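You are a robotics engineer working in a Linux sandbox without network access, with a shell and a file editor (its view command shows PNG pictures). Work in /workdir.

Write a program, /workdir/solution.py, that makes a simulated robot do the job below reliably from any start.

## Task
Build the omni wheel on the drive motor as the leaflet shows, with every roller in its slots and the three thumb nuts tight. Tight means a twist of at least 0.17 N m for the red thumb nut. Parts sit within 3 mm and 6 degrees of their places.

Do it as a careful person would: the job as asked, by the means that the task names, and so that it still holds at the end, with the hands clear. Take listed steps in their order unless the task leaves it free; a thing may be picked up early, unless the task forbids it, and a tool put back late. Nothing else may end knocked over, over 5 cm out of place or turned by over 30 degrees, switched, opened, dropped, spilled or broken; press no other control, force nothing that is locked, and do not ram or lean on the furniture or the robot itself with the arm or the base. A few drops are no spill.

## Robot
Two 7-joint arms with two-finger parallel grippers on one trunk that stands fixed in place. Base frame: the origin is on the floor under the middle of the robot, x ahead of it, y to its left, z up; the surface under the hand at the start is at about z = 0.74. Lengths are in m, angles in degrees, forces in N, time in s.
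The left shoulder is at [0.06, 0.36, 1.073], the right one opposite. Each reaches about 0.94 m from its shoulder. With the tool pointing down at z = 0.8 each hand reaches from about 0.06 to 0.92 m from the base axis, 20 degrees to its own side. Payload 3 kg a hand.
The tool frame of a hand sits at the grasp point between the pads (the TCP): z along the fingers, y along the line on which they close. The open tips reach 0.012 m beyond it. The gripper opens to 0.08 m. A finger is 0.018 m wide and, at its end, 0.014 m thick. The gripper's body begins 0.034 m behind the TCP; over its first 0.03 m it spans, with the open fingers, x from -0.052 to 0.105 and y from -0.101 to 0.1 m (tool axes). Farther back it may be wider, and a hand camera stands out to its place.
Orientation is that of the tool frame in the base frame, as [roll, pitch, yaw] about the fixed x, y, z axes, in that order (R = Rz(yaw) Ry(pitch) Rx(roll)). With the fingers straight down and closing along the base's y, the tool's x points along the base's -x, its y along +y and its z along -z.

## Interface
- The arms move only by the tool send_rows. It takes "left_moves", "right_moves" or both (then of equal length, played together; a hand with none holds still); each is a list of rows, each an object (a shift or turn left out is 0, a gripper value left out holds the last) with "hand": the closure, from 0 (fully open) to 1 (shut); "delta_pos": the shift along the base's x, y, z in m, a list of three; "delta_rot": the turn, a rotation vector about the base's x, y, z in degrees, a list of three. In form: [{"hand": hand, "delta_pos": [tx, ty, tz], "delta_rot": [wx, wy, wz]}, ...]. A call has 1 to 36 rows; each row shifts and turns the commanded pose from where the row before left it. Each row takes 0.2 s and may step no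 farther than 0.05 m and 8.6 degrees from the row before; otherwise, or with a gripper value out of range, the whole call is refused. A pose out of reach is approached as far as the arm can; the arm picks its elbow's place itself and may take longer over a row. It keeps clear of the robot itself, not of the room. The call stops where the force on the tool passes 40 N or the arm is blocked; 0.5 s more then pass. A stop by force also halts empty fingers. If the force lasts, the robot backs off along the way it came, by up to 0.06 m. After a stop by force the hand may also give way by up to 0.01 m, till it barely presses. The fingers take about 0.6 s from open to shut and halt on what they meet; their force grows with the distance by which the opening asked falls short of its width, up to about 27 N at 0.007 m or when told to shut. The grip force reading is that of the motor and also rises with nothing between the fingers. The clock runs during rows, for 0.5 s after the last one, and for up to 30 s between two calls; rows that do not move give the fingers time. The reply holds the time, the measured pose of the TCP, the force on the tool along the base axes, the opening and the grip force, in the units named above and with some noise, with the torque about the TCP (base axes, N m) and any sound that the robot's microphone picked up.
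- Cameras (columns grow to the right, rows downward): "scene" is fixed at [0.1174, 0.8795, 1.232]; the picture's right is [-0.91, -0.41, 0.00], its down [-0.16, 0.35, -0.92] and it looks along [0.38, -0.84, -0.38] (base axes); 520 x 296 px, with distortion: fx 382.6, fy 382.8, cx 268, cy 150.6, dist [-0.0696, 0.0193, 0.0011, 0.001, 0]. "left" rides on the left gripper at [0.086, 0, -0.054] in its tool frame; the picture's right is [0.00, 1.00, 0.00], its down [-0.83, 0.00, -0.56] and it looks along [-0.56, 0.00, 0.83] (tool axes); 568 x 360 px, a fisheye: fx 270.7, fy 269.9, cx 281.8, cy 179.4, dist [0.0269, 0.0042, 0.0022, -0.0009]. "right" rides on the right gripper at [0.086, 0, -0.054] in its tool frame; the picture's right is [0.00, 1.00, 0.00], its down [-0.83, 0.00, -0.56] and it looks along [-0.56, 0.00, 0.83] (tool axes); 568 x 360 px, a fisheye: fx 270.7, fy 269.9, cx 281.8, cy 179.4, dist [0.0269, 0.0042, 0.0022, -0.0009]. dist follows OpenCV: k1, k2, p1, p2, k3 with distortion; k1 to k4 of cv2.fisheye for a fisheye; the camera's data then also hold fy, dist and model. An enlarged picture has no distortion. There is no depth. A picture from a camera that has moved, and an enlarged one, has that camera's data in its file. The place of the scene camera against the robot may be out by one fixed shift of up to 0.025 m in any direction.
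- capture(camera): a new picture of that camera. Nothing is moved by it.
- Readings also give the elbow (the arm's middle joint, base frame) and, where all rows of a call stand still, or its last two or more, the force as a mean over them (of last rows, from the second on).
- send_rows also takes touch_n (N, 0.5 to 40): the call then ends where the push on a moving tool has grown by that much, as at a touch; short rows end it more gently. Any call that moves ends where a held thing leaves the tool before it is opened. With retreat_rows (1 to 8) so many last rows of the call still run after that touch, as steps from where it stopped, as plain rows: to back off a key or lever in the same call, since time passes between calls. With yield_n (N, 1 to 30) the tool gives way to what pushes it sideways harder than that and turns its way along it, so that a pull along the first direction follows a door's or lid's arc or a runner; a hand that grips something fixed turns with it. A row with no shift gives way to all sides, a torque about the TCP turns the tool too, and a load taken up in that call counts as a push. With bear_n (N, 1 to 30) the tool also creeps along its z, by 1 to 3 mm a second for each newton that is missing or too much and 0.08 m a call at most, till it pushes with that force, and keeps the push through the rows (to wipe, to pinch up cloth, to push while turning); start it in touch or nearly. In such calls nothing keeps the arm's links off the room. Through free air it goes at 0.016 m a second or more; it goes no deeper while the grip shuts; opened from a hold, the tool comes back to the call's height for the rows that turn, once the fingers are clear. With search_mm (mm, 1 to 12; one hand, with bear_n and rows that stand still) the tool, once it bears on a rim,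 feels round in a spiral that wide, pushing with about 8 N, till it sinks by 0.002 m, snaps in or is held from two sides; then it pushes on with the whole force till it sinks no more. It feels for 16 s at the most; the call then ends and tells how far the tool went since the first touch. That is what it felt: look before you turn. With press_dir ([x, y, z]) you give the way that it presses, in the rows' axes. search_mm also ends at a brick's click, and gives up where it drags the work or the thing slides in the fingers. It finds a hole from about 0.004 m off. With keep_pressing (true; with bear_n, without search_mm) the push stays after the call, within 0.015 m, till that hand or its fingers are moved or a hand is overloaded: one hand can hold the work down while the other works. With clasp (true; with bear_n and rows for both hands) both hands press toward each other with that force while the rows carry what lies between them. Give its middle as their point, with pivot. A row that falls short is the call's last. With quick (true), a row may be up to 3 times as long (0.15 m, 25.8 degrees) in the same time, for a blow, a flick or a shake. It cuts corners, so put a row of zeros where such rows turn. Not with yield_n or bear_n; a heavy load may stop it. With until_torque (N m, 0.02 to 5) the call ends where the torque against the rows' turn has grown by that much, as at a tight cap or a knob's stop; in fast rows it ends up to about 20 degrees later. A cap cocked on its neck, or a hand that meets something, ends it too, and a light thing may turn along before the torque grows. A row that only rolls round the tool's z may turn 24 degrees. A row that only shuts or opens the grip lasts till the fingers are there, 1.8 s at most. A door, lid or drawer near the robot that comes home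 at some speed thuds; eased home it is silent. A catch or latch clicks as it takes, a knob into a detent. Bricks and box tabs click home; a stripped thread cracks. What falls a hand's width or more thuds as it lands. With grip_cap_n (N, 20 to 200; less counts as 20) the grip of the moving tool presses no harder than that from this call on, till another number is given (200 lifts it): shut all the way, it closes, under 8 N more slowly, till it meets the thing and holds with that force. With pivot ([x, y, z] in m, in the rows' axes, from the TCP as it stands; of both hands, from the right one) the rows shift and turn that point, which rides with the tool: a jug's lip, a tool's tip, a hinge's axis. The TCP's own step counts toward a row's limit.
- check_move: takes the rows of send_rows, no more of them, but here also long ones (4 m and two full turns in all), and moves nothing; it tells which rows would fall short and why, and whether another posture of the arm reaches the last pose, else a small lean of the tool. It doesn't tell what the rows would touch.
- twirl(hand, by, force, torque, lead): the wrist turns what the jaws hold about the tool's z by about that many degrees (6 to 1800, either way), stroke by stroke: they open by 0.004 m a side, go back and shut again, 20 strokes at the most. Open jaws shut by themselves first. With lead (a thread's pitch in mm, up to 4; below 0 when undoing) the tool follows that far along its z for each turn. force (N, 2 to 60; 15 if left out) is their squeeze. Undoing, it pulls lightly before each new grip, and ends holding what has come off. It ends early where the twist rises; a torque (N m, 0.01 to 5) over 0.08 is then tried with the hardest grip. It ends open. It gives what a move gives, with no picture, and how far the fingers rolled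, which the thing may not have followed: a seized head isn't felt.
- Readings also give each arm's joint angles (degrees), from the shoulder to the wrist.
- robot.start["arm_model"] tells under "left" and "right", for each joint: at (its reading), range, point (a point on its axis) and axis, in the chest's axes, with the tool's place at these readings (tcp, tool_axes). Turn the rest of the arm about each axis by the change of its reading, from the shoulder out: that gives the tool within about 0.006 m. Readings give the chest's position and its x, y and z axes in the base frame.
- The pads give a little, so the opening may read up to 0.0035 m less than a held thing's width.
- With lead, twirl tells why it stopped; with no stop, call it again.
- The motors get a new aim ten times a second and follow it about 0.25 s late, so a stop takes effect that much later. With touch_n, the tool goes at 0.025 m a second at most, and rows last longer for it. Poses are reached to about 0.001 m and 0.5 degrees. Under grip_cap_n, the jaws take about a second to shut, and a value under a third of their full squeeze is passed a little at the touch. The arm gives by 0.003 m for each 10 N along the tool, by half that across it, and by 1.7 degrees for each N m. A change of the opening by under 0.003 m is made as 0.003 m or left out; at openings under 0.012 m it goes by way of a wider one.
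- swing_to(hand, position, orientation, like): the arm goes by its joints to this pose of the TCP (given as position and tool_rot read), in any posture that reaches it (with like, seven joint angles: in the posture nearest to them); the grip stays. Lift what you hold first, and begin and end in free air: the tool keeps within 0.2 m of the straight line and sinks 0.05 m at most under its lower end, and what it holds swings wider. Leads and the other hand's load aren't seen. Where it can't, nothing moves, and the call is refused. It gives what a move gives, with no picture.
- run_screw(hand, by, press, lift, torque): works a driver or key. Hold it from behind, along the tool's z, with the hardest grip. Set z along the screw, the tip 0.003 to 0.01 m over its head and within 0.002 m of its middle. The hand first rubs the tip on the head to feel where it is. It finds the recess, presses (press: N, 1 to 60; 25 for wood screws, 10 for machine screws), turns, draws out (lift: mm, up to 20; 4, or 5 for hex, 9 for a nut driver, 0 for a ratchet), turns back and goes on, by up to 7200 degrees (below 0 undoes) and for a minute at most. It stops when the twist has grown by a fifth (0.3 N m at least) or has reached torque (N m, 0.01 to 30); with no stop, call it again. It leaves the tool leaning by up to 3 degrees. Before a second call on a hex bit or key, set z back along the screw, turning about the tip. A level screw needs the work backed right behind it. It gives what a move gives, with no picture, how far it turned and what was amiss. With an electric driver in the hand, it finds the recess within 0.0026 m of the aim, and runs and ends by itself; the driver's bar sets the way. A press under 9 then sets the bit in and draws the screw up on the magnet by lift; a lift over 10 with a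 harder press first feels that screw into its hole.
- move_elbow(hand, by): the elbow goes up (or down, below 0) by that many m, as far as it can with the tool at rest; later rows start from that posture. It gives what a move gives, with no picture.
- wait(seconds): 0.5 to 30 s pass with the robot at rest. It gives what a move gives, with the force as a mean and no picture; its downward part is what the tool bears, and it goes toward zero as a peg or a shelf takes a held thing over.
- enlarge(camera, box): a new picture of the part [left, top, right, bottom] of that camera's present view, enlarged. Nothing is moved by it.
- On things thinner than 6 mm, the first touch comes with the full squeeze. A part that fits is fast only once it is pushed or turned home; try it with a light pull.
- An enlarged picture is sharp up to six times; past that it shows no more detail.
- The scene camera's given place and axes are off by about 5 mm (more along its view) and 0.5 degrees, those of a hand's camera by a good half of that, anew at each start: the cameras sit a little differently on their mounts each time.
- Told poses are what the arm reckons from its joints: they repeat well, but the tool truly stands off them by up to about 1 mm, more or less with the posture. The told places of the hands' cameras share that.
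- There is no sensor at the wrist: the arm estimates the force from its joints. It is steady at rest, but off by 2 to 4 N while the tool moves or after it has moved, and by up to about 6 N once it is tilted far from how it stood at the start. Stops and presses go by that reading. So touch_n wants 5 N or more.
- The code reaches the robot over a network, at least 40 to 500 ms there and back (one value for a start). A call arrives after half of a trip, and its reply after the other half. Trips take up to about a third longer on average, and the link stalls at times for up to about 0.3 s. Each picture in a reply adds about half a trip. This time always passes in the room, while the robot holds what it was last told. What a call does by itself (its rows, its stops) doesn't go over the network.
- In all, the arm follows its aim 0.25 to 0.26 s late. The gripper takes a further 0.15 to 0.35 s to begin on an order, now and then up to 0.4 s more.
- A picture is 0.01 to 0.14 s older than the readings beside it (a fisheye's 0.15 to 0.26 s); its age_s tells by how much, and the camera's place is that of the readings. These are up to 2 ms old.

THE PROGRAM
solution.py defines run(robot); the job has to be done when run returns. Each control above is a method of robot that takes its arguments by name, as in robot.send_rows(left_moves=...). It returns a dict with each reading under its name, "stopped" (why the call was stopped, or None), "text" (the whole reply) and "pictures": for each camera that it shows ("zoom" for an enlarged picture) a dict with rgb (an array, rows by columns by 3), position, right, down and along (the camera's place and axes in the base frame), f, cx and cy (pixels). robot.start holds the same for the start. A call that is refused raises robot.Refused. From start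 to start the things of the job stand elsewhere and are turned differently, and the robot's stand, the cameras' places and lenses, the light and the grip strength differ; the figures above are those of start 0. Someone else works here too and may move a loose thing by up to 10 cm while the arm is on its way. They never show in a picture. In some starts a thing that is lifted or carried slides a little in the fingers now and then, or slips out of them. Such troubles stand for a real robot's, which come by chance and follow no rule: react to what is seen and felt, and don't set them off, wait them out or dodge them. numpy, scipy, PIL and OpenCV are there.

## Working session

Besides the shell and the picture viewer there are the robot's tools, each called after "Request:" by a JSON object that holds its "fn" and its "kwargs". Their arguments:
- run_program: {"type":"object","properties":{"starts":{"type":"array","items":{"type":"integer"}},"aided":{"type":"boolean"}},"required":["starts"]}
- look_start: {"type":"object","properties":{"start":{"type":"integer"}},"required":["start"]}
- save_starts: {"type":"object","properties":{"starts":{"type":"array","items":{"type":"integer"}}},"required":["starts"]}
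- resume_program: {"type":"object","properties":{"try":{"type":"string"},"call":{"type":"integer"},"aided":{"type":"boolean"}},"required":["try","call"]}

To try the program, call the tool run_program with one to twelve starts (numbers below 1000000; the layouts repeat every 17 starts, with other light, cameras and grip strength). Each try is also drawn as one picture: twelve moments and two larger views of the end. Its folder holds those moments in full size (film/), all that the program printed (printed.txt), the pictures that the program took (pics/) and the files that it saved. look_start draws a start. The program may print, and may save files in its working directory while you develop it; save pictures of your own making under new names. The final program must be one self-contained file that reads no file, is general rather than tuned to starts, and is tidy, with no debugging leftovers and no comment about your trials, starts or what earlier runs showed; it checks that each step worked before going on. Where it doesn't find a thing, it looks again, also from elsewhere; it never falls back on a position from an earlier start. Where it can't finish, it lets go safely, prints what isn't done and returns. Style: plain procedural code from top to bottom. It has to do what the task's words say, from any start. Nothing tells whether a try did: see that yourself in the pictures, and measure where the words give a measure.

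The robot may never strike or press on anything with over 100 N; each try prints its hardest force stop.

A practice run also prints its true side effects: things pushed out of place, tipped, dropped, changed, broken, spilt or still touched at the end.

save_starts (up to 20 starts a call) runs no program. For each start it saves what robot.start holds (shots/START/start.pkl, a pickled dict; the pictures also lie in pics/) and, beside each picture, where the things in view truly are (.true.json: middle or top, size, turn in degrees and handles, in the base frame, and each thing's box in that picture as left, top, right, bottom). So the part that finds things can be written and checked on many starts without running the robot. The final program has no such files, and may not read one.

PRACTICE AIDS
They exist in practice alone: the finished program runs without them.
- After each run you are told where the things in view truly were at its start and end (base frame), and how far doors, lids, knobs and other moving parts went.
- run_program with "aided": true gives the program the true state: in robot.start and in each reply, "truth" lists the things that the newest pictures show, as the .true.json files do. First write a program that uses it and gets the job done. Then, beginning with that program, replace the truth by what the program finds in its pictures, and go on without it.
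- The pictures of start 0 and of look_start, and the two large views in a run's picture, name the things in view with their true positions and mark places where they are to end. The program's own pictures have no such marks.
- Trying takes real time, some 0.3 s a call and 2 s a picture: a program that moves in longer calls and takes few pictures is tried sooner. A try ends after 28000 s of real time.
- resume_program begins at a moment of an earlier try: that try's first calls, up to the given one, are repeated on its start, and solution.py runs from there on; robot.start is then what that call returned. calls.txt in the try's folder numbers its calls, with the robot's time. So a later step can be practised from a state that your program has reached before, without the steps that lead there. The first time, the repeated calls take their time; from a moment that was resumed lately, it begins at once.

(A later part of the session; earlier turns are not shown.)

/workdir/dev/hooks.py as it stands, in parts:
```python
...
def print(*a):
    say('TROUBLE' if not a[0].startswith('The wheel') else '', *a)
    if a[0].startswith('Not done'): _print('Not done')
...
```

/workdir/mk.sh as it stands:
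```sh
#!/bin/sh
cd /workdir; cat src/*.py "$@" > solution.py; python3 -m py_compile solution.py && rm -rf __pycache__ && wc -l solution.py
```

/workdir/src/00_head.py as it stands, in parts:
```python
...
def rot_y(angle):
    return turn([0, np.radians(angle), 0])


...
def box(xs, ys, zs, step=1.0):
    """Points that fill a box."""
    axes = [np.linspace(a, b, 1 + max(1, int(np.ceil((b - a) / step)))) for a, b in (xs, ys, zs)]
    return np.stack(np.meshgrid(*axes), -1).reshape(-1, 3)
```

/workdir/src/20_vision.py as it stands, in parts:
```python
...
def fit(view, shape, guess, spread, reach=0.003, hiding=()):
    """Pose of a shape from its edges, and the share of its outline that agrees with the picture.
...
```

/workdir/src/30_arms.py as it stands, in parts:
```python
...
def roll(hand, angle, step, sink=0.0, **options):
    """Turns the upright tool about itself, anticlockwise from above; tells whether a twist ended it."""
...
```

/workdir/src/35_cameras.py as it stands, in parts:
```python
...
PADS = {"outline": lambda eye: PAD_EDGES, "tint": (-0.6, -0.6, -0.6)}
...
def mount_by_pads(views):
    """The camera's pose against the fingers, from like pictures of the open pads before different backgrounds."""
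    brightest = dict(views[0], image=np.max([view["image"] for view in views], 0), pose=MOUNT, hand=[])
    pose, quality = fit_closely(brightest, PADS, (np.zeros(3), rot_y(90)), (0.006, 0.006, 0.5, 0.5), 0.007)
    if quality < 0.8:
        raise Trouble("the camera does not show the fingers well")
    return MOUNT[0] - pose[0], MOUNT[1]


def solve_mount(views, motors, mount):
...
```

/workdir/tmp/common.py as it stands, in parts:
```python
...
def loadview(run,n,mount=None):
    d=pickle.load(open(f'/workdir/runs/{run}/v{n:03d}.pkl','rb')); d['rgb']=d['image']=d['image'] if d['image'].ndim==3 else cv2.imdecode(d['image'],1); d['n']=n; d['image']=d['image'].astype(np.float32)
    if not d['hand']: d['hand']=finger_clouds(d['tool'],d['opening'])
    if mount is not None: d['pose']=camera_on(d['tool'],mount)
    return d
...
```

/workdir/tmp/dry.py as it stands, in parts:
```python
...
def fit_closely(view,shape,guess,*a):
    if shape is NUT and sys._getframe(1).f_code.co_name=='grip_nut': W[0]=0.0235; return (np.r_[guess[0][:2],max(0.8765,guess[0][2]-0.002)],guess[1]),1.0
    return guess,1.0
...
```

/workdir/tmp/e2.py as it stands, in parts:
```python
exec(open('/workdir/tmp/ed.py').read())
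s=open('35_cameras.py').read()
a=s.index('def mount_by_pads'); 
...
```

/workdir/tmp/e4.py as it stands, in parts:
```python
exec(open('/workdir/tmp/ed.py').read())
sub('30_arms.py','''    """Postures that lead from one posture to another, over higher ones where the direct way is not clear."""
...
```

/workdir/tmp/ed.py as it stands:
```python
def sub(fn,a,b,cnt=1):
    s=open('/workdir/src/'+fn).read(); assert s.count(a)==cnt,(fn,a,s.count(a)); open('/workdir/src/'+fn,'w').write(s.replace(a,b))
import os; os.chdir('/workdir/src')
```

Request:
{"fn": "run_program", "kwargs": {"starts": [109,114,118]}}

```text
start 109: the program ran to its end; ended at 79 s after 47 calls; force stops 0; side effects: none; picture: runs/032_start109/film.png
truly, at the start (base frame, m): drive motor middle [0.494, -0.029, 0.806], turned 87.0 degrees; brass bush middle [0.338, 0.025, 0.762], turned -147.0 degrees; grey star plate middle [0.387, 0.171, 0.746], turned -121.0 degrees; orange star plate middle [0.579, 0.147, 0.754], turned 178.0 degrees; white star plate middle [0.535, 0.378, 0.744], turned 167.0 degrees; clamp ring middle [0.333, -0.213, 0.743], turned -178.0 degrees; blue roller middle [0.625, -0.04, 0.752], turned -20.0 degrees; blue roller middle [0.443, -0.353, 0.754], turned 164.0 degrees; blue roller middle [0.52, -0.531, 0.752], turned 138.0 degrees; blue roller middle [0.354, -0.348, 0.752], turned 104.0 degrees; blue roller middle [0.65, -0.396, 0.752], turned 64.0 degrees; blue roller middle [0.423, -0.27, 0.752], turned -15.0 degrees; blue roller middle [0.531, -0.278, 0.758], turned -27.0 degrees; blue roller middle [0.33, -0.054, 0.752], turned -101.0 degrees; blue roller middle [0.429, -0.508, 0.752], turned -133.0 degrees; blue roller middle [0.543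, -0.189, 0.758], turned -74.0 degrees
truly, at the end (base frame, m): drive motor middle [0.494, -0.029, 0.806], turned 87.0 degrees; brass bush middle [0.338, 0.025, 0.762], turned -147.0 degrees; grey star plate middle [0.387, 0.171, 0.746], turned -121.0 degrees; orange star plate middle [0.579, 0.147, 0.754], turned 178.0 degrees; white star plate middle [0.535, 0.378, 0.744], turned 167.0 degrees; clamp ring middle [0.333, -0.213, 0.743], turned -178.0 degrees; blue roller middle [0.625, -0.04, 0.752], turned -20.0 degrees; blue roller middle [0.443, -0.353, 0.754], turned 164.0 degrees; blue roller middle [0.52, -0.531, 0.752], turned 138.0 degrees; blue roller middle [0.354, -0.348, 0.752], turned 104.0 degrees; blue roller middle [0.65, -0.396, 0.752], turned 64.0 degrees; blue roller middle [0.423, -0.27, 0.752], turned -15.0 degrees; blue roller middle [0.531, -0.278, 0.758], turned -27.0 degrees; blue roller middle [0.33, -0.054, 0.752], turned -101.0 degrees; blue roller middle [0.429, -0.508, 0.752], turned -133.0 degrees; blue roller middle [0.543, -0.189, 0.758], turned -74.0 degrees
Not done

start 114: the program ran to its end; ended at 55 s after 45 calls; force stops 0; side effects: none; picture: runs/032_start114/film.png
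truly, at the start (base frame, m): drive motor middle [0.419, 0.102, 0.806], turned -89.0 degrees; brass bush middle [0.527, 0.167, 0.762], turned -37.0 degrees; grey star plate middle [0.298, 0.317, 0.746], turned -91.0 degrees; orange star plate middle [0.516, 0.299, 0.754], turned -175.0 degrees; white star plate middle [0.346, 0.513, 0.744], turned 35.0 degrees; clamp ring middle [0.27, 0.162, 0.743], turned -107.0 degrees; blue roller middle [0.398, -0.407, 0.752], turned 164.0 degrees; blue roller middle [0.302, 0.014, 0.752], turned 55.0 degrees; blue roller middle [0.344, 0.013, 0.752], turned -121.0 degrees; blue roller middle [0.572, -0.068, 0.752], turned 72.0 degrees; blue roller middle [0.256, -0.255, 0.752], turned -36.0 degrees; blue roller middle [0.657, -0.191, 0.752], turned -62.0 degrees; blue roller middle [0.224, -0.101, 0.752], turned -99.0 degrees; blue roller middle [0.253, 0.19, 0.759], turned 36.0 degrees; blue roller middle [0.422, -0.265, 0.758], turned 120.0 degrees; blue roller middle [0.501, -0.198, 0.758], turned -178.0 degrees
truly, at the end (base frame, m): drive motor middle [0.419, 0.102, 0.806], turned -89.0 degrees; brass bush middle [0.527, 0.167, 0.762], turned -37.0 degrees; grey star plate middle [0.298, 0.317, 0.746], turned -91.0 degrees; orange star plate middle [0.516, 0.299, 0.754], turned -175.0 degrees; white star plate middle [0.346, 0.513, 0.744], turned 35.0 degrees; clamp ring middle [0.27, 0.162, 0.743], turned -107.0 degrees; blue roller middle [0.398, -0.407, 0.752], turned 164.0 degrees; blue roller middle [0.302, 0.014, 0.752], turned 55.0 degrees; blue roller middle [0.344, 0.013, 0.752], turned -121.0 degrees; blue roller middle [0.572, -0.068, 0.752], turned 72.0 degrees; blue roller middle [0.256, -0.255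, 0.752], turned -36.0 degrees; blue roller middle [0.657, -0.191, 0.752], turned -62.0 degrees; blue roller middle [0.224, -0.101, 0.752], turned -99.0 degrees; blue roller middle [0.253, 0.19, 0.759], turned 36.0 degrees; blue roller middle [0.422, -0.265, 0.758], turned 120.0 degrees; blue roller middle [0.501, -0.198, 0.758], turned -178.0 degrees
Not done

start 118: the program ran to its end; ended at 69 s after 47 calls; force stops 0; side effects: none; picture: runs/032_start118/film.png
truly, at the start (base frame, m): drive motor middle [0.52, -0.006, 0.806], turned -97.0 degrees; brass bush middle [0.368, 0.055, 0.762], turned 17.0 degrees; grey star plate middle [0.396, 0.207, 0.746], turned -86.0 degrees; orange star plate middle [0.575, 0.205, 0.754], turned -86.0 degrees; white star plate middle [0.569, 0.416, 0.744], turned -167.0 degrees; clamp ring middle [0.356, -0.033, 0.743], turned -82.0 degrees; blue roller middle [0.406, -0.122, 0.752], turned -172.0 degrees; blue roller middle [0.552, -0.212, 0.758], turned -92.0 degrees; blue roller middle [0.639, -0.051, 0.752], turned 86.0 degrees; blue roller middle [0.429, -0.437, 0.752], turned -31.0 degrees; blue roller middle [0.708, -0.281, 0.752], turned -144.0 degrees; blue roller middle [0.685, -0.387, 0.752], turned 39.0 degrees; blue roller middle [0.571, -0.143, 0.758], turned 0.0 degrees; blue roller middle [0.646, -0.198, 0.752], turned -178.0 degrees; blue roller middle [0.339, -0.174, 0.752], turned 75.0 degrees; blue roller middle [0.408, -0.221, 0.752], turned 141.0 degrees
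truly, at the end (base frame, m): drive motor middle [0.52, -0.006, 0.806], turned -97.0 degrees; brass bush middle [0.368, 0.055, 0.762], turned 17.0 degrees; grey star plate middle [0.396, 0.207, 0.746], turned -86.0 degrees; orange star plate middle [0.575, 0.205, 0.754], turned -86.0 degrees; white star plate middle [0.569, 0.416, 0.744], turned -167.0 degrees; clamp ring middle [0.356, -0.033, 0.743], turned -82.0 degrees; blue roller middle [0.406, -0.122, 0.752], turned -172.0 degrees; blue roller middle [0.552, -0.212, 0.758], turned -92.0 degrees; blue roller middle [0.639, -0.051, 0.752], turned 86.0 degrees; blue roller middle [0.429, -0.437, 0.752], turned -31.0 degrees; blue roller middle [0.708, -0.281, 0.752], turned -144.0 degrees; blue roller middle [0.685, -0.387, 0.752], turned 39.0 degrees; blue roller middle [0.571, -0.143, 0.758], turned 0.0 degrees; blue roller middle [0.646, -0.198, 0.752], turned -178.0 degrees; blue roller middle [0.339, -0.174, 0.752], turned 75.0 degrees; blue roller middle [0.408, -0.221, 0.752], turned 141.0 degrees
Not done
```

```bash
cd /workdir && cat runs/032_*/log.txt | cut -c1-200
```

```text
  39.8 c25   fit v2 None q=1.00 [ 1.2  1.8 -8.8] mm [ 0.4 -0.1 -0. ] deg
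  39.8 c25   solve q 0.69
  39.8 c25 CAL right [-0.7 -0.5  0.2] [-1.5 -3.   8.3] mm [-0.5  0.3 -0.6] deg [494.5 -29.3 740. ] 87.6
  77.5 c47   fit v10 None q=1.00 [-6.2  2.   2.5] mm [ 0.  -0.1  0. ] deg
  77.5 c47   solve q 0.84
  77.5 c47 CAL left [ 0.1  0.1 -0.6] [ 6.4 -2.3 -2.3] mm [ 0.1 -0.1 -0.2] deg [493.3 -28.4 739.9] 87.8
  77.5 c47 TROUBLE Not done: brass bush, grey star plate, blue roller, blue roller, blue roller, blue roller, blue roller, blue roller, orange star plate, blue roller, blue roller, blue roller, blue r
  27.9 c23   fit v2 None q=1.00 [ 2.3  1.  -0.1] mm [ 0.1 -0.1 -0.2] deg
  27.9 c23   solve q 0.85
  27.9 c23 CAL right [ 0.2 -0.1 -0.8] [-2.3 -1.   0.1] mm [0. 0. 0.] deg [418.9 101.  740. ] -89.3
  54.8 c45   fit v10 None q=1.00 [0.7 0.3 0.8] mm [-0.  -0.3  0.1] deg
  54.8 c45   solve q 0.78
  54.8 c45 CAL left [-0.5 -0.2 -0.2] [-1.1 -0.3 -1.4] mm [ 0.1  0.4 -0.1] deg [419.4 102.1 739.9] -89.3
  54.8 c45 TROUBLE Not done: brass bush, grey star plate, blue roller, blue roller, blue roller, blue roller, blue roller, blue roller, orange star plate, blue roller, blue roller, blue roller, blue r
  34.5 c25   fit v2 None q=1.00 [-4.4  1.3  5.7] mm [ 0.1 -0.2 -0. ] deg
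  34.5 c25   solve q 0.88
  34.5 c25 CAL right [ 0.1  0.3 -0.1] [ 4.1 -1.3 -6.1] mm [ 0.1  0.2 -0. ] deg [520.9  -5.5 740.3] -96.7
  68.1 c47   fit v10 None q=1.00 [-0.9  0.1 -2.7] mm [ 0.  -0.2  0. ] deg
  68.1 c47   solve q 0.84
  68.1 c47 CAL left [ 0.   0.  -0.2] [0.8 0.5 2.6] mm [-0.   0.1  0.4] deg [520.6  -5.5 739.7] -97.1
  68.1 c47 TROUBLE Not done: brass bush, grey star plate, blue roller, blue roller, blue roller, blue roller, blue roller, blue roller, orange star plate, blue roller, blue roller, blue roller, blue r
```

```bash
cd /workdir && cat > tmp/fo6.py <<'E'
exec(open('/workdir/tmp/common.py').read())
rng=np.random.default_rng(0); M0=MOUNT; bad=0;n=0
sets=[('031_start%d'%S,2) for S in (109,116,107,112,117,111)]+[('032_start%d'%S,10) for S in (109,114,118)]
for run,first in sets:
    pads=[loadview(run,first+2*k) for k in range(4)]
    for p in pads: p['image']=np.roll(p['image'],int(round(pads[0]['centre'][1]-p['centre'][1])),0)
    MOUNT=M0; true=mount_by_pads(pads)[0]
    for k in range(25):
        e=rng.normal(0,0.0045,3)+rng.normal(0,0.004)*M0[1][:,2]
        MOUNT=(true+e,M0[1]); n+=1
        try: r=mount_by_pads(pads)[0]; err=(r-true)*1000
        except Trouble: err=np.full(3,99)
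        if np.abs(err).max()>0.4: bad+=1; print(run,e*1000,err)
print(bad,n)
E
python3 tmp/fo6.py
```

```text
031_start109 [-3.26 -5.69 -2.67] [-3.69 -2.32  2.65]
031_start109 [-3.22 -1.41 13.04] [99 99 99]
031_start109 [-0.85 -5.26  6.19] [-3.69 -2.31  2.65]
031_start109 [-1.49 -1.16 11.49] [99 99 99]
031_start109 [ 1.31 -9.92  2.49] [99 99 99]
031_start107 [ -5.39  -4.34 -17.75] [99 99 99]
031_start107 [-8.72 -3.72 15.84] [-3.69 -2.44  2.84]
031_start107 [-3.47 -6.02 -4.46] [-3.69 -2.44  2.84]
031_start117 [ -2.82  -1.14 -16.02] [99 99 99]
031_start111 [ 8.99  8.46 -8.18] [10.69  6.46 -5.01]
031_start111 [-1.29  6.52  4.04] [-3.4   2.33  2.68]
031_start111 [-1.03  8.16  2.98] [-3.4   2.34  2.68]
031_start111 [-4.78 -6.83 -6.88] [ 7.43 -4.81 -4.8 ]
13 225
```

```bash
cd /workdir && cat > tmp/e5.py <<'E'
exec(open('/workdir/tmp/ed.py').read())
sub('35_cameras.py','''    brightest = dict(views[0], image=np.max([view["image"] for view in views], 0), pose=MOUNT, hand=[])
    pose, quality = fit_closely(brightest, PADS, (np.zeros(3), rot_y(90)), (0.006, 0.006, 0.5, 0.5), 0.007)
    if quality < 0.8:
''','''    brightest = dict(views[0], image=np.max([view["image"] for view in views], 0), pose=MOUNT, hand=[])
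    pads_only = dict(brightest, image=np.minimum(brightest["image"], 0.55 * np.median(brightest["image"])))
    rough = max((fit(pads_only, PADS, (shift, rot_y(90)), (0.008, 0.008, 0.3, 0.3), 0.007)
                 for shift in box((0.0, 0.0), (-0.005, 0.005), (-0.01, 0.01), 0.01)[::2]), key=lambda result: result[1])[0]
    pose, quality = fit(brightest, PADS, rough, (0.003, 0.003, 0.5, 0.5), 0.001)
    if quality < 0.8:
''')
E
python3 tmp/e5.py; python3 - <<'E'
exec(open('/workdir/tmp/common.py').read())
print(box((0.0, 0.0), (-0.005, 0.005), (-0.01, 0.01), 0.01)*1000)
E
sed -i 's/for shift in box((0.0, 0.0), (-0.005, 0.005), (-0.01, 0.01), 0.01)\[::2\]), key/XX/' src/35_cameras.py
python3 - <<'E'
s=open('/workdir/src/35_cameras.py').read()
s=s.replace("XX=lambda","for y in (0.0, -0.006, 0.006) for z in (0.0, -0.009, 0.009)), key=lambda").replace("(shift, rot_y(90))","(np.array([0.0, y, z]), rot_y(90))")
open('/workdir/src/35_cameras.py','w').write(s)
E
sed -n '/^def mount_by_pads/,/^def /p' src/35_cameras.py; sed -i 's/MOUNT=M0; true=mount_by_pads(pads)\[0\]/MOUNT=M0; true=mount_by_pads(pads)[0]; print((true-M0[0])*1000, np.median(np.max([p["image"] for p in pads],0)))/' tmp/fo6.py; time python3 tmp/fo6.py
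```

```text
[[  0.  -5. -10.]
 [  0.  -5.   0.]
 [  0.  -5.  10.]
 [  0.  -5. -10.]
 [  0.  -5.   0.]
 [  0.  -5.  10.]
 [  0.   5. -10.]
 [  0.   5.   0.]
 [  0.   5.  10.]
 [  0.   5. -10.]
 [  0.   5.   0.]
 [  0.   5.  10.]]
def mount_by_pads(views):
    """The camera's pose against the fingers, from like pictures of the open pads before different backgrounds."""
    brightest = dict(views[0], image=np.max([view["image"] for view in views], 0), pose=MOUNT, hand=[])
    pads_only = dict(brightest, image=np.minimum(brightest["image"], 0.55 * np.median(brightest["image"])))
    rough = max((fit(pads_only, PADS, (np.array([0.0, y, z]), rot_y(90)), (0.008, 0.008, 0.3, 0.3), 0.007)
                 for y in (0.0, -0.006, 0.006) for z in (0.0, -0.009, 0.009)), key=lambda result: result[1])[0]
    pose, quality = fit(brightest, PADS, rough, (0.003, 0.003, 0.5, 0.5), 0.001)
    if quality < 0.8:
        raise Trouble("the camera does not show the fingers well")
    return MOUNT[0] - pose[0], MOUNT[1]


def solve_mount(views, motors, mount):
[-1.17 -1.84  8.78] 159.0
031_start109 [-8.66  2.84  6.9 ] [-3.83  2.59  2.78]
[ 1.39  3.33 -0.93] 193.0
031_start116 [-10.37   1.74  -2.26] [99 99 99]
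031_start116 [11.52 -0.22 -4.53] [99 99 99]
[-0.85  0.97  5.28] 155.0
031_start107 [ -5.39  -4.34 -17.75] [99 99 99]
031_start107 [-8.72 -3.72 15.84] [99 99 99]
031_start107 [-10.95   0.52  -8.13] [99 99 99]
[ 1.73 -0.55  2.09] 156.0
031_start112 [13.91  2.87 -9.96] [99 99 99]
[1.95 5.5  0.19] 170.0
031_start117 [ 9.84 -1.57 -5.63] [99 99 99]
031_start117 [ -2.82  -1.14 -16.02] [99 99 99]
[-5.8  -0.1   6.84] 188.0
031_start111 [ 8.99  8.46 -8.18] [99 99 99]
[ 6.23 -2.04 -2.55] 160.0
032_start109 [-14.4   -5.38   7.29] [99 99 99]
[-0.69 -0.29 -0.8 ] 159.0
032_start114 [10.21 -4.26 -8.29] [ 7.96  5.46 -7.38]
032_start114 [ 9.87 -4.32 -2.72] [99 99 99]
[ 0.87 -0.06  2.71] 154.0
032_start118 [ 8.63 -2.85  0.99] [99 99 99]
14 225
real	1m41.700s
user	1m41.679s
sys	0m0.164s
```

```bash
cd /workdir && cat > tmp/e6.py <<'E'
exec(open('/workdir/tmp/ed.py').read())
sub('35_cameras.py','''    rough = max((fit(pads_only, PADS, (np.array([0.0, y, z]), rot_y(90)), (0.008, 0.008, 0.3, 0.3), 0.007)
                 for y in (0.0, -0.006, 0.006) for z in (0.0, -0.009, 0.009)), key=lambda result: result[1])[0]
''','''    shifts = box((-0.006, 0.006), (-0.006, 0.006), (-0.012, 0.012), 0.008) @ MOUNT[1].T
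    rough = max((fit(pads_only, PADS, (shift, rot_y(90)), (0.006, 0.006, 0.3, 0.3), 0.005) for shift in shifts),
                key=lambda result: result[1])[0]
''')
E
python3 tmp/e6.py; sed -i 's/range(25)/range(int(sys.argv[1]))/; s/default_rng(0)/default_rng(int(sys.argv[2]))/' tmp/fo6.py; time (python3 tmp/fo6.py 5 0 > tmp/d1.txt & python3 tmp/fo6.py 5 1 > tmp/d2.txt; wait); cat tmp/d1.txt; grep -v '^\[' tmp/d2.txt
```

```text
[-1.17 -1.84  8.77] 159.0
[ 1.39  3.32 -0.93] 193.0
[-0.85  0.98  5.28] 155.0
[ 1.73 -0.55  2.08] 156.0
[1.95 5.5  0.19] 170.0
[-5.81 -0.1   6.84] 188.0
[ 6.23 -2.03 -2.56] 160.0
[-0.69 -0.29 -0.8 ] 159.0
[ 0.87 -0.06  2.71] 154.0
0 45
0 45
real	1m40.157s
user	3m16.257s
sys	0m0.356s
```

```bash
cd /workdir && ./mk.sh && awk 'length>132{print FILENAME": "FNR": "length}' solution.py; python3 -m pyflakes solution.py 2>&1 | head; rm -rf src_v5; cp -r src src_v5; cp solution.py tmp/clean_v5.py; diff <(cat src_v4/*.py) solution.py | grep -c '^[<>]'
```

```text
1887 solution.py
python3.13: No module named pyflakes
123
```

Request:
{"fn": "run_program", "kwargs": {"starts": [119,120,121,122,123,124,126,127,128,130,133,135]}}

```text
start 119: the program ran to its end; ended at 1835 s after 1075 calls; force stops 0; side effects: none; picture: runs/033_start119/film.png
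truly, at the start (base frame, m): drive motor middle [0.417, -0.052, 0.806], turned 175.0 degrees; brass bush middle [0.368, -0.184, 0.762], turned 55.0 degrees; grey star plate middle [0.321, 0.15, 0.746], turned -38.0 degrees; orange star plate middle [0.53, 0.125, 0.754], turned -98.0 degrees; white star plate middle [0.548, 0.357, 0.744], turned -75.0 degrees; clamp ring middle [0.288, -0.197, 0.743], turned 88.0 degrees; blue roller middle [0.631, -0.28, 0.752], turned 177.0 degrees; blue roller middle [0.266, -0.249, 0.754], turned 85.0 degrees; blue roller middle [0.343, -0.297, 0.752], turned 123.0 degrees; blue roller middle [0.514, -0.537, 0.752], turned -105.0 degrees; blue roller middle [0.54, -0.309, 0.758], turned -91.0 degrees; blue roller middle [0.661, -0.402, 0.752], turned -141.0 degrees; blue roller middle [0.608, -0.1, 0.752], turned -145.0 degrees; blue roller middle [0.369, -0.465, 0.752], turned -18.0 degrees; blue roller middle [0.29, -0.036, 0.752], turned -110.0 degrees; blue roller middle [0.575, -0.528, 0.752], turned 48.0 degrees
truly, at the end (base frame, m): drive motor middle [0.416, -0.052, 0.806], turned 173.0 degrees; brass bush middle [0.417, -0.051, 0.828], turned 79.0 degrees; grey star plate middle [0.416, -0.051, 0.812], turned -67.0 degrees; orange star plate middle [0.416, -0.051, 0.832], turned -126.0 degrees; white star plate middle [0.417, -0.051, 0.849], turned -126.0 degrees; clamp ring middle [0.417, -0.051, 0.857], turned 114.0 degrees; blue roller middle [0.442, -0.108, 0.814], turned -157.0 degrees; blue roller middle [0.359, -0.076, 0.842], turned 114.0 degrees; blue roller middle [0.366, -0.013, 0.842], turned 54.0 degrees; blue roller middle [0.379, -0.101, 0.814], turned -37.0 degrees; blue roller middle [0.474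, -0.026, 0.842], turned -66.0 degrees; blue roller middle [0.479, -0.058, 0.814], turned -97.0 degrees; blue roller middle [0.354, -0.043, 0.814], turned -97.0 degrees; blue roller middle [0.41, -0.113, 0.842], turned -6.0 degrees; blue roller middle [0.467, -0.087, 0.842], turned -126.0 degrees; blue roller middle [0.453, 0.0, 0.814], turned 143.0 degrees
Trying again: the white star plate is not seen in its place
The wheel is built and its three nuts are tight.

start 120: the program ran to its end; ended at 1874 s after 1156 calls; force stops 0; side effects: none; picture: runs/033_start120/film.png
truly, at the start (base frame, m): drive motor middle [0.611, 0.159, 0.806], turned -90.0 degrees; brass bush middle [0.323, 0.051, 0.762], turned 29.0 degrees; grey star plate middle [0.402, 0.346, 0.746], turned -81.0 degrees; orange star plate middle [0.587, 0.356, 0.754], turned -100.0 degrees; white star plate middle [0.438, 0.573, 0.744], turned 160.0 degrees; clamp ring middle [0.346, 0.138, 0.743], turned 11.0 degrees; blue roller middle [0.46, 0.203, 0.752], turned 131.0 degrees; blue roller middle [0.392, -0.166, 0.752], turned 5.0 degrees; blue roller middle [0.407, 0.024, 0.752], turned 1.0 degrees; blue roller middle [0.349, -0.038, 0.752], turned -11.0 degrees; blue roller middle [0.55, -0.313, 0.752], turned 8.0 degrees; blue roller middle [0.53, -0.039, 0.758], turned -115.0 degrees; blue roller middle [0.486, 0.062, 0.752], turned 51.0 degrees; blue roller middle [0.647, 0.036, 0.752], turned 125.0 degrees; blue roller middle [0.47, 0.132, 0.752], turned 145.0 degrees; blue roller middle [0.351, -0.101, 0.752], turned -144.0 degrees
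truly, at the end (base frame, m): drive motor middle [0.611, 0.158, 0.806], turned -91.0 degrees; brass bush middle [0.611, 0.158, 0.828], turned -10.0 degrees; grey star plate middle [0.611, 0.158, 0.812], turned -90.0 degrees; orange star plate middle [0.611, 0.158, 0.832], turned -150.0 degrees; white star plate middle [0.611, 0.158, 0.849], turned 90.0 degrees; clamp ring middle [0.611, 0.158, 0.857], turned 30.0 degrees; blue roller middle [0.557, 0.127, 0.814], turned 120.0 degrees; blue roller middle [0.666, 0.189, 0.814], turned 120.0 degrees; blue roller middle [0.611, 0.095, 0.814], turned 0.0 degrees; blue roller middle [0.557, 0.189, 0.814], turned 59.0 degrees; blue roller middle [0.579, 0.212, 0.842], turned 30.0 degrees; blue roller middle [0.666, 0.126, 0.814], turned -120.0 degrees; blue roller middle [0.643, 0.212, 0.842], turned -30.0 degrees; blue roller middle [0.58, 0.104, 0.842], turned 150.0 degrees; blue roller middle [0.611, 0.221, 0.814], turned 180.0 degrees; blue roller middle [0.674, 0.158, 0.842], turned -90.0 degrees
Trying again: the orange star plate slipped out of the fingers
Trying again: the white star plate is not seen in its place
The wheel is built and its three nuts are tight.

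start 121: the program ran to its end; ended at 1458 s after 1073 calls; force stops 0; side effects: none; picture: runs/033_start121/film.png
truly, at the start (base frame, m): drive motor middle [0.506, 0.169, 0.806], turned -89.0 degrees; brass bush middle [0.358, -0.004, 0.762], turned -147.0 degrees; grey star plate middle [0.4, 0.346, 0.746], turned 10.0 degrees; orange star plate middle [0.599, 0.354, 0.754], turned -94.0 degrees; white star plate middle [0.562, 0.541, 0.744], turned -5.0 degrees; clamp ring middle [0.349, 0.14, 0.743], turned -76.0 degrees; blue roller middle [0.652, -0.011, 0.752], turned -121.0 degrees; blue roller middle [0.67, 0.195, 0.752], turned 176.0 degrees; blue roller middle [0.391, 0.061, 0.752], turned -92.0 degrees; blue roller middle [0.438, -0.306, 0.752], turned -142.0 degrees; blue roller middle [0.691, -0.224, 0.752], turned -71.0 degrees; blue roller middle [0.436, 0.004, 0.752], turned 71.0 degrees; blue roller middle [0.623, 0.096, 0.752], turned 54.0 degrees; blue roller middle [0.346, -0.094, 0.752], turned 65.0 degrees; blue roller middle [0.35, 0.139, 0.755], turned 107.0 degrees; blue roller middle [0.689, -0.012, 0.752], turned -53.0 degrees
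truly, at the end (base frame, m): drive motor middle [0.506, 0.169, 0.806], turned -89.0 degrees; brass bush middle [0.507, 0.169, 0.828], turned -144.0 degrees; grey star plate middle [0.507, 0.169, 0.812], turned 32.0 degrees; orange star plate middle [0.507, 0.17, 0.832], turned -88.0 degrees; white star plate middle [0.507, 0.17, 0.849], turned -28.0 degrees; clamp ring middle [0.507, 0.169, 0.857], turned -88.0 degrees; blue roller middle [0.54, 0.117, 0.842], turned -148.0 degrees; blue roller middle [0.473, 0.223, 0.842], turned -148.0 degrees; blue roller middle [0.56, 0.202, 0.814], turned -58.0 degrees; blue roller middle [0.444, 0.167, 0.842], turned -88.0 degrees; blue roller middle [0.453, 0.136, 0.814], turned -58.0 degrees; blue roller middle [0.477, 0.114, 0.842], turned 152.0 degrees; blue roller middle [0.563, 0.14, 0.814], turned 62.0 degrees; blue roller middle [0.505, 0.231, 0.814], turned -178.0 degrees; blue roller middle [0.57, 0.172, 0.842], turned 92.0 degrees; blue roller middle [0.537, 0.225, 0.842], turned -28.0 degrees
Trying again: the fingers met something over the red thumb nut
The wheel is built and its three nuts are tight.

start 122: the program ran to its end; ended at 1540 s after 1109 calls; force stops 0; side effects: none; picture: runs/033_start122/film.png
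truly, at the start (base frame, m): drive motor middle [0.456, 0.016, 0.806], turned -92.0 degrees; brass bush middle [0.312, 0.325, 0.762], turned -90.0 degrees; grey star plate middle [0.309, 0.195, 0.746], turned -86.0 degrees; orange star plate middle [0.504, 0.214, 0.754], turned -179.0 degrees; white star plate middle [0.42, 0.459, 0.744], turned -7.0 degrees; clamp ring middle [0.288, -0.038, 0.743], turned -106.0 degrees; blue roller middle [0.441, -0.304, 0.758], turned 5.0 degrees; blue roller middle [0.265, -0.128, 0.752], turned 39.0 degrees; blue roller middle [0.374, -0.287, 0.758], turned 107.0 degrees; blue roller middle [0.453, -0.465, 0.752], turned 74.0 degrees; blue roller middle [0.32, -0.349, 0.752], turned -11.0 degrees; blue roller middle [0.256, -0.386, 0.752], turned -87.0 degrees; blue roller middle [0.217, 0.046, 0.752], turned 180.0 degrees; blue roller middle [0.305, -0.277, 0.752], turned 60.0 degrees; blue roller middle [0.489, -0.21, 0.758], turned 3.0 degrees; blue roller middle [0.568, -0.157, 0.752], turned -84.0 degrees
truly, at the end (base frame, m): drive motor middle [0.457, 0.017, 0.806], turned -91.0 degrees; brass bush middle [0.457, 0.017, 0.828], turned -114.0 degrees; grey star plate middle [0.457, 0.017, 0.812], turned -91.0 degrees; orange star plate middle [0.457, 0.017, 0.832], turned -151.0 degrees; white star plate middle [0.457, 0.017, 0.849], turned -91.0 degrees; clamp ring middle [0.457, 0.017, 0.857], turned -91.0 degrees; blue roller middle [0.511, -0.015, 0.814], turned 59.0 degrees; blue roller middle [0.488, -0.037, 0.842], turned 29.0 degrees; blue roller middle [0.403, 0.049, 0.814], turned 59.0 degrees; blue roller middle [0.402, -0.013, 0.814], turned 119.0 degrees; blue roller middle [0.425, -0.036, 0.842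], turned -31.0 degrees; blue roller middle [0.49, 0.071, 0.842], turned -31.0 degrees; blue roller middle [0.426, 0.072, 0.842], turned -151.0 degrees; blue roller middle [0.52, 0.016, 0.842], turned 89.0 degrees; blue roller middle [0.456, -0.045, 0.814], turned -1.0 degrees; blue roller middle [0.512, 0.047, 0.814], turned -61.0 degrees
Trying again: the white star plate is not seen in its place
The wheel is built and its three nuts are tight.

start 123: the program ran to its end; ended at 1420 s after 1067 calls; force stops 0; side effects: none; picture: runs/033_start123/film.png
truly, at the start (base frame, m): drive motor middle [0.564, -0.026, 0.806], turned -88.0 degrees; brass bush middle [0.384, -0.001, 0.762], turned -159.0 degrees; grey star plate middle [0.395, 0.147, 0.746], turned 99.0 degrees; orange star plate middle [0.616, 0.174, 0.754], turned -132.0 degrees; white star plate middle [0.697, 0.381, 0.744], turned -7.0 degrees; clamp ring middle [0.43, -0.11, 0.743], turned -87.0 degrees; blue roller middle [0.405, -0.345, 0.752], turned 145.0 degrees; blue roller middle [0.451, 0.006, 0.752], turned -141.0 degrees; blue roller middle [0.582, -0.13, 0.752], turned 164.0 degrees; blue roller middle [0.456, -0.497, 0.752], turned -162.0 degrees; blue roller middle [0.729, 0.017, 0.752], turned -38.0 degrees; blue roller middle [0.476, -0.215, 0.752], turned 175.0 degrees; blue roller middle [0.387, -0.205, 0.752], turned -64.0 degrees; blue roller middle [0.369, -0.159, 0.752], turned -39.0 degrees; blue roller middle [0.585, -0.318, 0.758], turned 140.0 degrees; blue roller middle [0.415, -0.282, 0.752], turned -171.0 degrees
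truly, at the end (base frame, m): drive motor middle [0.564, -0.027, 0.806], turned -89.0 degrees; brass bush middle [0.564, -0.027, 0.828], turned -176.0 degrees; grey star plate middle [0.564, -0.027, 0.812], turned 92.0 degrees; orange star plate middle [0.564, -0.028, 0.832], turned -148.0 degrees; white star plate middle [0.564, -0.028, 0.849], turned -28.0 degrees; clamp ring middle [0.564, -0.027, 0.857], turned -88.0 degrees; blue roller middle [0.594, 0.028, 0.842], turned 152.0 degrees; blue roller middle [0.566, -0.09, 0.814], turned -178.0 degrees; blue roller middle [0.509, 0.002, 0.814], turned -118.0 degrees; blue roller middle [0.511, -0.061, 0.814], turned -58.0 degrees; blue roller middle [0.618, 0.006, 0.814], turned -58.0 degrees; blue roller middle [0.62, -0.057, 0.814], turned -118.0 degrees; blue roller middle [0.501, -0.03, 0.842], turned -88.0 degrees; blue roller middle [0.627, -0.026, 0.842], turned -88.0 degrees; blue roller middle [0.562, 0.035, 0.814], turned -178.0 degrees; blue roller middle [0.535, -0.083, 0.842], turned 152.0 degrees
Trying again: the white star plate is not seen in its place
The wheel is built and its three nuts are tight.

start 124: the program ran to its end; ended at 1484 s after 1122 calls; force stops 0; side effects: none; picture: runs/033_start124/film.png
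truly, at the start (base frame, m): drive motor middle [0.421, 0.057, 0.806], turned -88.0 degrees; brass bush middle [0.301, 0.118, 0.762], turned -112.0 degrees; grey star plate middle [0.3, 0.235, 0.746], turned -98.0 degrees; orange star plate middle [0.482, 0.282, 0.754], turned -93.0 degrees; white star plate middle [0.505, 0.477, 0.744], turned -30.0 degrees; clamp ring middle [0.269, 0.017, 0.743], turned -81.0 degrees; blue roller middle [0.266, -0.2, 0.752], turned 140.0 degrees; blue roller middle [0.337, -0.262, 0.752], turned 110.0 degrees; blue roller middle [0.212, -0.125, 0.752], turned -106.0 degrees; blue roller middle [0.564, -0.127, 0.752], turned 87.0 degrees; blue roller middle [0.234, -0.266, 0.752], turned -18.0 degrees; blue roller middle [0.302, -0.328, 0.752], turned 179.0 degrees; blue roller middle [0.287, -0.06, 0.752], turned -130.0 degrees; blue roller middle [0.215, 0.048, 0.752], turned 53.0 degrees; blue roller middle [0.368, -0.145, 0.758], turned -81.0 degrees; blue roller middle [0.34, 0.027, 0.752], turned -107.0 degrees
truly, at the end (base frame, m): drive motor middle [0.421, 0.057, 0.806], turned -88.0 degrees; brass bush middle [0.421, 0.057, 0.828], turned -142.0 degrees; grey star plate middle [0.421, 0.057, 0.812], turned -88.0 degrees; orange star plate middle [0.421, 0.058, 0.832], turned -148.0 degrees; white star plate middle [0.421, 0.058, 0.849], turned -88.0 degrees; clamp ring middle [0.421, 0.058, 0.857], turned -88.0 degrees; blue roller middle [0.391, 0.002, 0.842], turned 152.0 degrees; blue roller middle [0.365, 0.086, 0.814], turned 61.0 degrees; blue roller middle [0.484, 0.059, 0.842], turned -88.0 degrees; blue roller middle [0.474, 0.09, 0.814], turned 122.0 degrees; blue roller middle [0.358, 0.055, 0.842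], turned -88.0 degrees; blue roller middle [0.451, 0.113, 0.842], turned 152.0 degrees; blue roller middle [0.455, 0.005, 0.842], turned -148.0 degrees; blue roller middle [0.418, 0.12, 0.814], turned 2.0 degrees; blue roller middle [0.367, 0.024, 0.814], turned -58.0 degrees; blue roller middle [0.476, 0.027, 0.814], turned -119.0 degrees
The wheel is built and its three nuts are tight.

start 126: the program ran to its end; ended at 1574 s after 1136 calls; force stops 0; side effects: none; picture: runs/033_start126/film.png
truly, at the start (base frame, m): drive motor middle [0.494, -0.029, 0.806], turned 87.0 degrees; brass bush middle [0.338, 0.025, 0.762], turned -147.0 degrees; grey star plate middle [0.387, 0.171, 0.746], turned -121.0 degrees; orange star plate middle [0.579, 0.147, 0.754], turned 178.0 degrees; white star plate middle [0.535, 0.378, 0.744], turned 167.0 degrees; clamp ring middle [0.333, -0.213, 0.743], turned -178.0 degrees; blue roller middle [0.625, -0.04, 0.752], turned -20.0 degrees; blue roller middle [0.443, -0.353, 0.754], turned 164.0 degrees; blue roller middle [0.52, -0.531, 0.752], turned 138.0 degrees; blue roller middle [0.354, -0.348, 0.752], turned 104.0 degrees; blue roller middle [0.65, -0.396, 0.752], turned 64.0 degrees; blue roller middle [0.423, -0.27, 0.752], turned -15.0 degrees; blue roller middle [0.531, -0.278, 0.758], turned -27.0 degrees; blue roller middle [0.33, -0.054, 0.752], turned -101.0 degrees; blue roller middle [0.429, -0.508, 0.752], turned -133.0 degrees; blue roller middle [0.543, -0.189, 0.758], turned -74.0 degrees
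truly, at the end (base frame, m): drive motor middle [0.493, -0.029, 0.806], turned 88.0 degrees; brass bush middle [0.493, -0.029, 0.828], turned -161.0 degrees; grey star plate middle [0.493, -0.029, 0.812], turned -92.0 degrees; orange star plate middle [0.493, -0.029, 0.832], turned -152.0 degrees; white star plate middle [0.494, -0.029, 0.849], turned 148.0 degrees; clamp ring middle [0.494, -0.029, 0.857], turned -152.0 degrees; blue roller middle [0.43, -0.027, 0.842], turned -92.0 degrees; blue roller middle [0.46, -0.083, 0.842], turned 148.0 degrees; blue roller middle [0.495, 0.033, 0.814], turned 178.0 degrees; blue roller middle [0.527, 0.024, 0.842], turned 148.0 degrees; blue roller middle [0.438, -0.058, 0.814], turned 118.0 degrees; blue roller middle [0.463, 0.026, 0.842], turned 28.0 degrees; blue roller middle [0.491, -0.092, 0.814], turned -2.0 degrees; blue roller middle [0.547, -0.062, 0.814], turned -122.0 degrees; blue roller middle [0.44, 0.004, 0.814], turned -122.0 degrees; blue roller middle [0.556, -0.032, 0.842], turned -92.0 degrees
Trying again: there is no room to grip the blue roller that way
The wheel is built and its three nuts are tight.

start 127: the program ran to its end; ended at 1725 s after 1137 calls; force stops 0; side effects: none; picture: runs/033_start127/film.png
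truly, at the start (base frame, m): drive motor middle [0.415, 0.115, 0.806], turned -94.0 degrees; brass bush middle [0.241, 0.149, 0.762], turned -108.0 degrees; grey star plate middle [0.302, 0.296, 0.746], turned -93.0 degrees; orange star plate middle [0.486, 0.315, 0.754], turned -86.0 degrees; white star plate middle [0.548, 0.524, 0.744], turned -30.0 degrees; clamp ring middle [0.244, 0.032, 0.743], turned -178.0 degrees; blue roller middle [0.306, -0.147, 0.752], turned 3.0 degrees; blue roller middle [0.318, -0.325, 0.752], turned 119.0 degrees; blue roller middle [0.308, -0.256, 0.752], turned 169.0 degrees; blue roller middle [0.278, -0.051, 0.752], turned -94.0 degrees; blue roller middle [0.425, -0.237, 0.758], turned 125.0 degrees; blue roller middle [0.647, -0.271, 0.752], turned -100.0 degrees; blue roller middle [0.53, 0.054, 0.752], turned -5.0 degrees; blue roller middle [0.228, -0.143, 0.752], turned 5.0 degrees; blue roller middle [0.507, -0.083, 0.758], turned 151.0 degrees; blue roller middle [0.335, 0.007, 0.752], turned 9.0 degrees
truly, at the end (base frame, m): drive motor middle [0.416, 0.116, 0.806], turned -93.0 degrees; brass bush middle [0.417, 0.116, 0.828], turned -149.0 degrees; grey star plate middle [0.416, 0.116, 0.812], turned -93.0 degrees; orange star plate middle [0.417, 0.115, 0.832], turned -93.0 degrees; white star plate middle [0.417, 0.115, 0.849], turned -93.0 degrees; clamp ring middle [0.417, 0.115, 0.857], turned -153.0 degrees; blue roller middle [0.446, 0.06, 0.842], turned 27.0 degrees; blue roller middle [0.382, 0.063, 0.842], turned 147.0 degrees; blue roller middle [0.451, 0.168, 0.842], turned 147.0 degrees; blue roller middle [0.361, 0.087, 0.814], turned -63.0 degrees; blue roller middle [0.42, 0.178, 0.814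], turned 177.0 degrees; blue roller middle [0.479, 0.113, 0.842], turned -93.0 degrees; blue roller middle [0.354, 0.119, 0.842], turned 87.0 degrees; blue roller middle [0.389, 0.172, 0.842], turned 27.0 degrees; blue roller middle [0.413, 0.053, 0.814], turned 177.0 degrees; blue roller middle [0.469, 0.082, 0.814], turned 57.0 degrees
Trying again: the white star plate is not seen in its place
The wheel is built and its three nuts are tight.

start 128: the program ran to its end; ended at 1603 s after 1099 calls; force stops 0; side effects: none; picture: runs/033_start128/film.png
truly, at the start (base frame, m): drive motor middle [0.549, 0.058, 0.806], turned -77.0 degrees; brass bush middle [0.392, 0.097, 0.762], turned 75.0 degrees; grey star plate middle [0.339, 0.227, 0.746], turned -86.0 degrees; orange star plate middle [0.534, 0.296, 0.754], turned -93.0 degrees; white star plate middle [0.346, 0.436, 0.744], turned 17.0 degrees; clamp ring middle [0.305, 0.009, 0.743], turned -76.0 degrees; blue roller middle [0.639, -0.396, 0.752], turned -34.0 degrees; blue roller middle [0.418, -0.02, 0.752], turned 30.0 degrees; blue roller middle [0.542, -0.226, 0.758], turned 102.0 degrees; blue roller middle [0.291, -0.058, 0.752], turned 22.0 degrees; blue roller middle [0.279, -0.098, 0.752], turned -79.0 degrees; blue roller middle [0.423, -0.297, 0.758], turned -73.0 degrees; blue roller middle [0.355, -0.082, 0.752], turned -152.0 degrees; blue roller middle [0.62, -0.264, 0.752], turned 151.0 degrees; blue roller middle [0.382, 0.017, 0.752], turned 99.0 degrees; blue roller middle [0.552, -0.024, 0.752], turned -5.0 degrees
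truly, at the end (base frame, m): drive motor middle [0.549, 0.058, 0.806], turned -77.0 degrees; brass bush middle [0.549, 0.058, 0.828], turned 64.0 degrees; grey star plate middle [0.55, 0.058, 0.812], turned -78.0 degrees; orange star plate middle [0.55, 0.058, 0.832], turned -138.0 degrees; white star plate middle [0.549, 0.058, 0.849], turned -18.0 degrees; clamp ring middle [0.549, 0.058, 0.857], turned -78.0 degrees; blue roller middle [0.563, -0.003, 0.814], turned 12.0 degrees; blue roller middle [0.489, 0.045, 0.842], turned 102.0 degrees; blue roller middle [0.596, 0.1, 0.814], turned 132.0 degrees; blue roller middle [0.592, 0.012, 0.842], turned 42.0 degrees; blue roller middle [0.611, 0.072, 0.842], turned -78.0 degrees; blue roller middle [0.569, 0.118, 0.842], turned -18.0 degrees; blue roller middle [0.61, 0.039, 0.814], turned -108.0 degrees; blue roller middle [0.503, 0.017, 0.814], turned 132.0 degrees; blue roller middle [0.53, -0.001, 0.842], turned -18.0 degrees; blue roller middle [0.537, 0.12, 0.814], turned 12.0 degrees
Trying again: the grey star plate is not where it was
The wheel is built and its three nuts are tight.

start 130: the program ran to its end; ended at 1558 s after 1104 calls; force stops 0; side effects: none; picture: runs/033_start130/film.png
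truly, at the start (base frame, m): drive motor middle [0.592, 0.028, 0.806], turned 91.0 degrees; brass bush middle [0.333, 0.4, 0.762], turned -146.0 degrees; grey star plate middle [0.411, 0.227, 0.746], turned -94.0 degrees; orange star plate middle [0.596, 0.217, 0.754], turned -103.0 degrees; white star plate middle [0.584, 0.401, 0.744], turned -91.0 degrees; clamp ring middle [0.373, -0.054, 0.743], turned 54.0 degrees; blue roller middle [0.42, -0.413, 0.752], turned -168.0 degrees; blue roller middle [0.403, 0.048, 0.752], turned -72.0 degrees; blue roller middle [0.408, -0.261, 0.752], turned -92.0 degrees; blue roller middle [0.467, -0.087, 0.752], turned 55.0 degrees; blue roller middle [0.602, -0.33, 0.758], turned -121.0 degrees; blue roller middle [0.583, -0.47, 0.752], turned -125.0 degrees; blue roller middle [0.635, -0.125, 0.752], turned 79.0 degrees; blue roller middle [0.536, -0.079, 0.752], turned 3.0 degrees; blue roller middle [0.478, -0.005, 0.752], turned 72.0 degrees; blue roller middle [0.67, -0.371, 0.752], turned -81.0 degrees
truly, at the end (base frame, m): drive motor middle [0.592, 0.027, 0.806], turned 90.0 degrees; brass bush middle [0.592, 0.027, 0.828], turned 165.0 degrees; grey star plate middle [0.592, 0.027, 0.812], turned -90.0 degrees; orange star plate middle [0.592, 0.026, 0.832], turned -90.0 degrees; white star plate middle [0.592, 0.026, 0.849], turned -150.0 degrees; clamp ring middle [0.592, 0.026, 0.857], turned 90.0 degrees; blue roller middle [0.529, 0.026, 0.842], turned -90.0 degrees; blue roller middle [0.537, -0.005, 0.814], turned -60.0 degrees; blue roller middle [0.624, -0.028, 0.842], turned -150.0 degrees; blue roller middle [0.624, 0.08, 0.842], turned -30.0 degrees; blue roller middle [0.537, 0.058, 0.814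], turned -120.0 degrees; blue roller middle [0.646, -0.004, 0.814], turned -120.0 degrees; blue roller middle [0.655, 0.026, 0.842], turned 90.0 degrees; blue roller middle [0.592, -0.036, 0.814], turned 0.0 degrees; blue roller middle [0.646, 0.058, 0.814], turned 120.0 degrees; blue roller middle [0.592, 0.09, 0.814], turned 0.0 degrees
The wheel is built and its three nuts are tight.

start 133: the program ran to its end; ended at 1520 s after 1052 calls; force stops 0; side effects: none; picture: runs/033_start133/film.png
truly, at the start (base frame, m): drive motor middle [0.468, 0.076, 0.806], turned -7.0 degrees; brass bush middle [0.317, -0.088, 0.762], turned -131.0 degrees; grey star plate middle [0.339, 0.25, 0.746], turned -78.0 degrees; orange star plate middle [0.546, 0.26, 0.754], turned -9.0 degrees; white star plate middle [0.403, 0.446, 0.744], turned -94.0 degrees; clamp ring middle [0.305, 0.077, 0.743], turned -90.0 degrees; blue roller middle [0.421, -0.255, 0.758], turned -137.0 degrees; blue roller middle [0.293, -0.306, 0.752], turned 67.0 degrees; blue roller middle [0.363, -0.416, 0.752], turned 59.0 degrees; blue roller middle [0.678, -0.401, 0.752], turned -69.0 degrees; blue roller middle [0.271, -0.183, 0.752], turned 99.0 degrees; blue roller middle [0.521, -0.443, 0.752], turned -13.0 degrees; blue roller middle [0.676, -0.215, 0.752], turned -57.0 degrees; blue roller middle [0.62, 0.061, 0.752], turned 41.0 degrees; blue roller middle [0.429, -0.16, 0.758], turned 103.0 degrees; blue roller middle [0.304, 0.072, 0.755], turned -141.0 degrees
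truly, at the end (base frame, m): drive motor middle [0.469, 0.077, 0.806], turned -6.0 degrees; brass bush middle [0.469, 0.077, 0.828], turned -121.0 degrees; grey star plate middle [0.469, 0.077, 0.812], turned -127.0 degrees; orange star plate middle [0.469, 0.077, 0.832], turned -7.0 degrees; white star plate middle [0.469, 0.077, 0.849], turned -127.0 degrees; clamp ring middle [0.469, 0.077, 0.857], turned -67.0 degrees; blue roller middle [0.527, 0.102, 0.842], turned -67.0 degrees; blue roller middle [0.419, 0.115, 0.842], turned 53.0 degrees; blue roller middle [0.411, 0.053, 0.842], turned 113.0 degrees; blue roller middle [0.494, 0.019, 0.814], turned 23.0 degrees; blue roller middle [0.477, 0.139, 0.842], turned 173.0 degrees; blue roller middle [0.444, 0.135, 0.814], turned 23.0 degrees; blue roller middle [0.507, 0.127, 0.814], turned -37.0 degrees; blue roller middle [0.531, 0.069, 0.814], turned 83.0 degrees; blue roller middle [0.406, 0.085, 0.814], turned 83.0 degrees; blue roller middle [0.519, 0.04, 0.842], turned -127.0 degrees
The wheel is built and its three nuts are tight.

start 135: the program ran to its end; ended at 1726 s after 1166 calls; force stops 0; side effects: none; picture: runs/033_start135/film.png
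truly, at the start (base frame, m): drive motor middle [0.52, -0.006, 0.806], turned -97.0 degrees; brass bush middle [0.368, 0.055, 0.762], turned 17.0 degrees; grey star plate middle [0.396, 0.207, 0.746], turned -86.0 degrees; orange star plate middle [0.575, 0.205, 0.754], turned -86.0 degrees; white star plate middle [0.569, 0.416, 0.744], turned -167.0 degrees; clamp ring middle [0.356, -0.033, 0.743], turned -82.0 degrees; blue roller middle [0.406, -0.122, 0.752], turned -172.0 degrees; blue roller middle [0.552, -0.212, 0.758], turned -92.0 degrees; blue roller middle [0.639, -0.051, 0.752], turned 86.0 degrees; blue roller middle [0.429, -0.437, 0.752], turned -31.0 degrees; blue roller middle [0.708, -0.281, 0.752], turned -144.0 degrees; blue roller middle [0.685, -0.387, 0.752], turned 39.0 degrees; blue roller middle [0.571, -0.143, 0.758], turned 0.0 degrees; blue roller middle [0.646, -0.198, 0.752], turned -178.0 degrees; blue roller middle [0.339, -0.174, 0.752], turned 75.0 degrees; blue roller middle [0.408, -0.221, 0.752], turned 141.0 degrees
truly, at the end (base frame, m): drive motor middle [0.52, -0.007, 0.806], turned -98.0 degrees; brass bush middle [0.52, -0.007, 0.828], turned -1.0 degrees; grey star plate middle [0.52, -0.007, 0.812], turned -98.0 degrees; orange star plate middle [0.52, -0.006, 0.832], turned -98.0 degrees; white star plate middle [0.52, -0.006, 0.849], turned 142.0 degrees; clamp ring middle [0.521, -0.007, 0.857], turned -38.0 degrees; blue roller middle [0.511, -0.069, 0.814], turned 172.0 degrees; blue roller middle [0.569, -0.045, 0.814], turned -128.0 degrees; blue roller middle [0.461, -0.03, 0.814], turned 112.0 degrees; blue roller middle [0.497, 0.052, 0.842], turned 22.0 degrees; blue roller middle [0.458, 0.002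, 0.842], turned -98.0 degrees; blue roller middle [0.529, 0.055, 0.814], turned 172.0 degrees; blue roller middle [0.559, 0.043, 0.842], turned -38.0 degrees; blue roller middle [0.544, -0.065, 0.842], turned -158.0 degrees; blue roller middle [0.583, -0.015, 0.842], turned 82.0 degrees; blue roller middle [0.482, -0.056, 0.842], turned 142.0 degrees
Trying again: the blue roller slipped out of the fingers
Trying again: the blue roller is not where it was
Trying again: the white star plate is not seen in its place
The wheel is built and its three nuts are tight.
```

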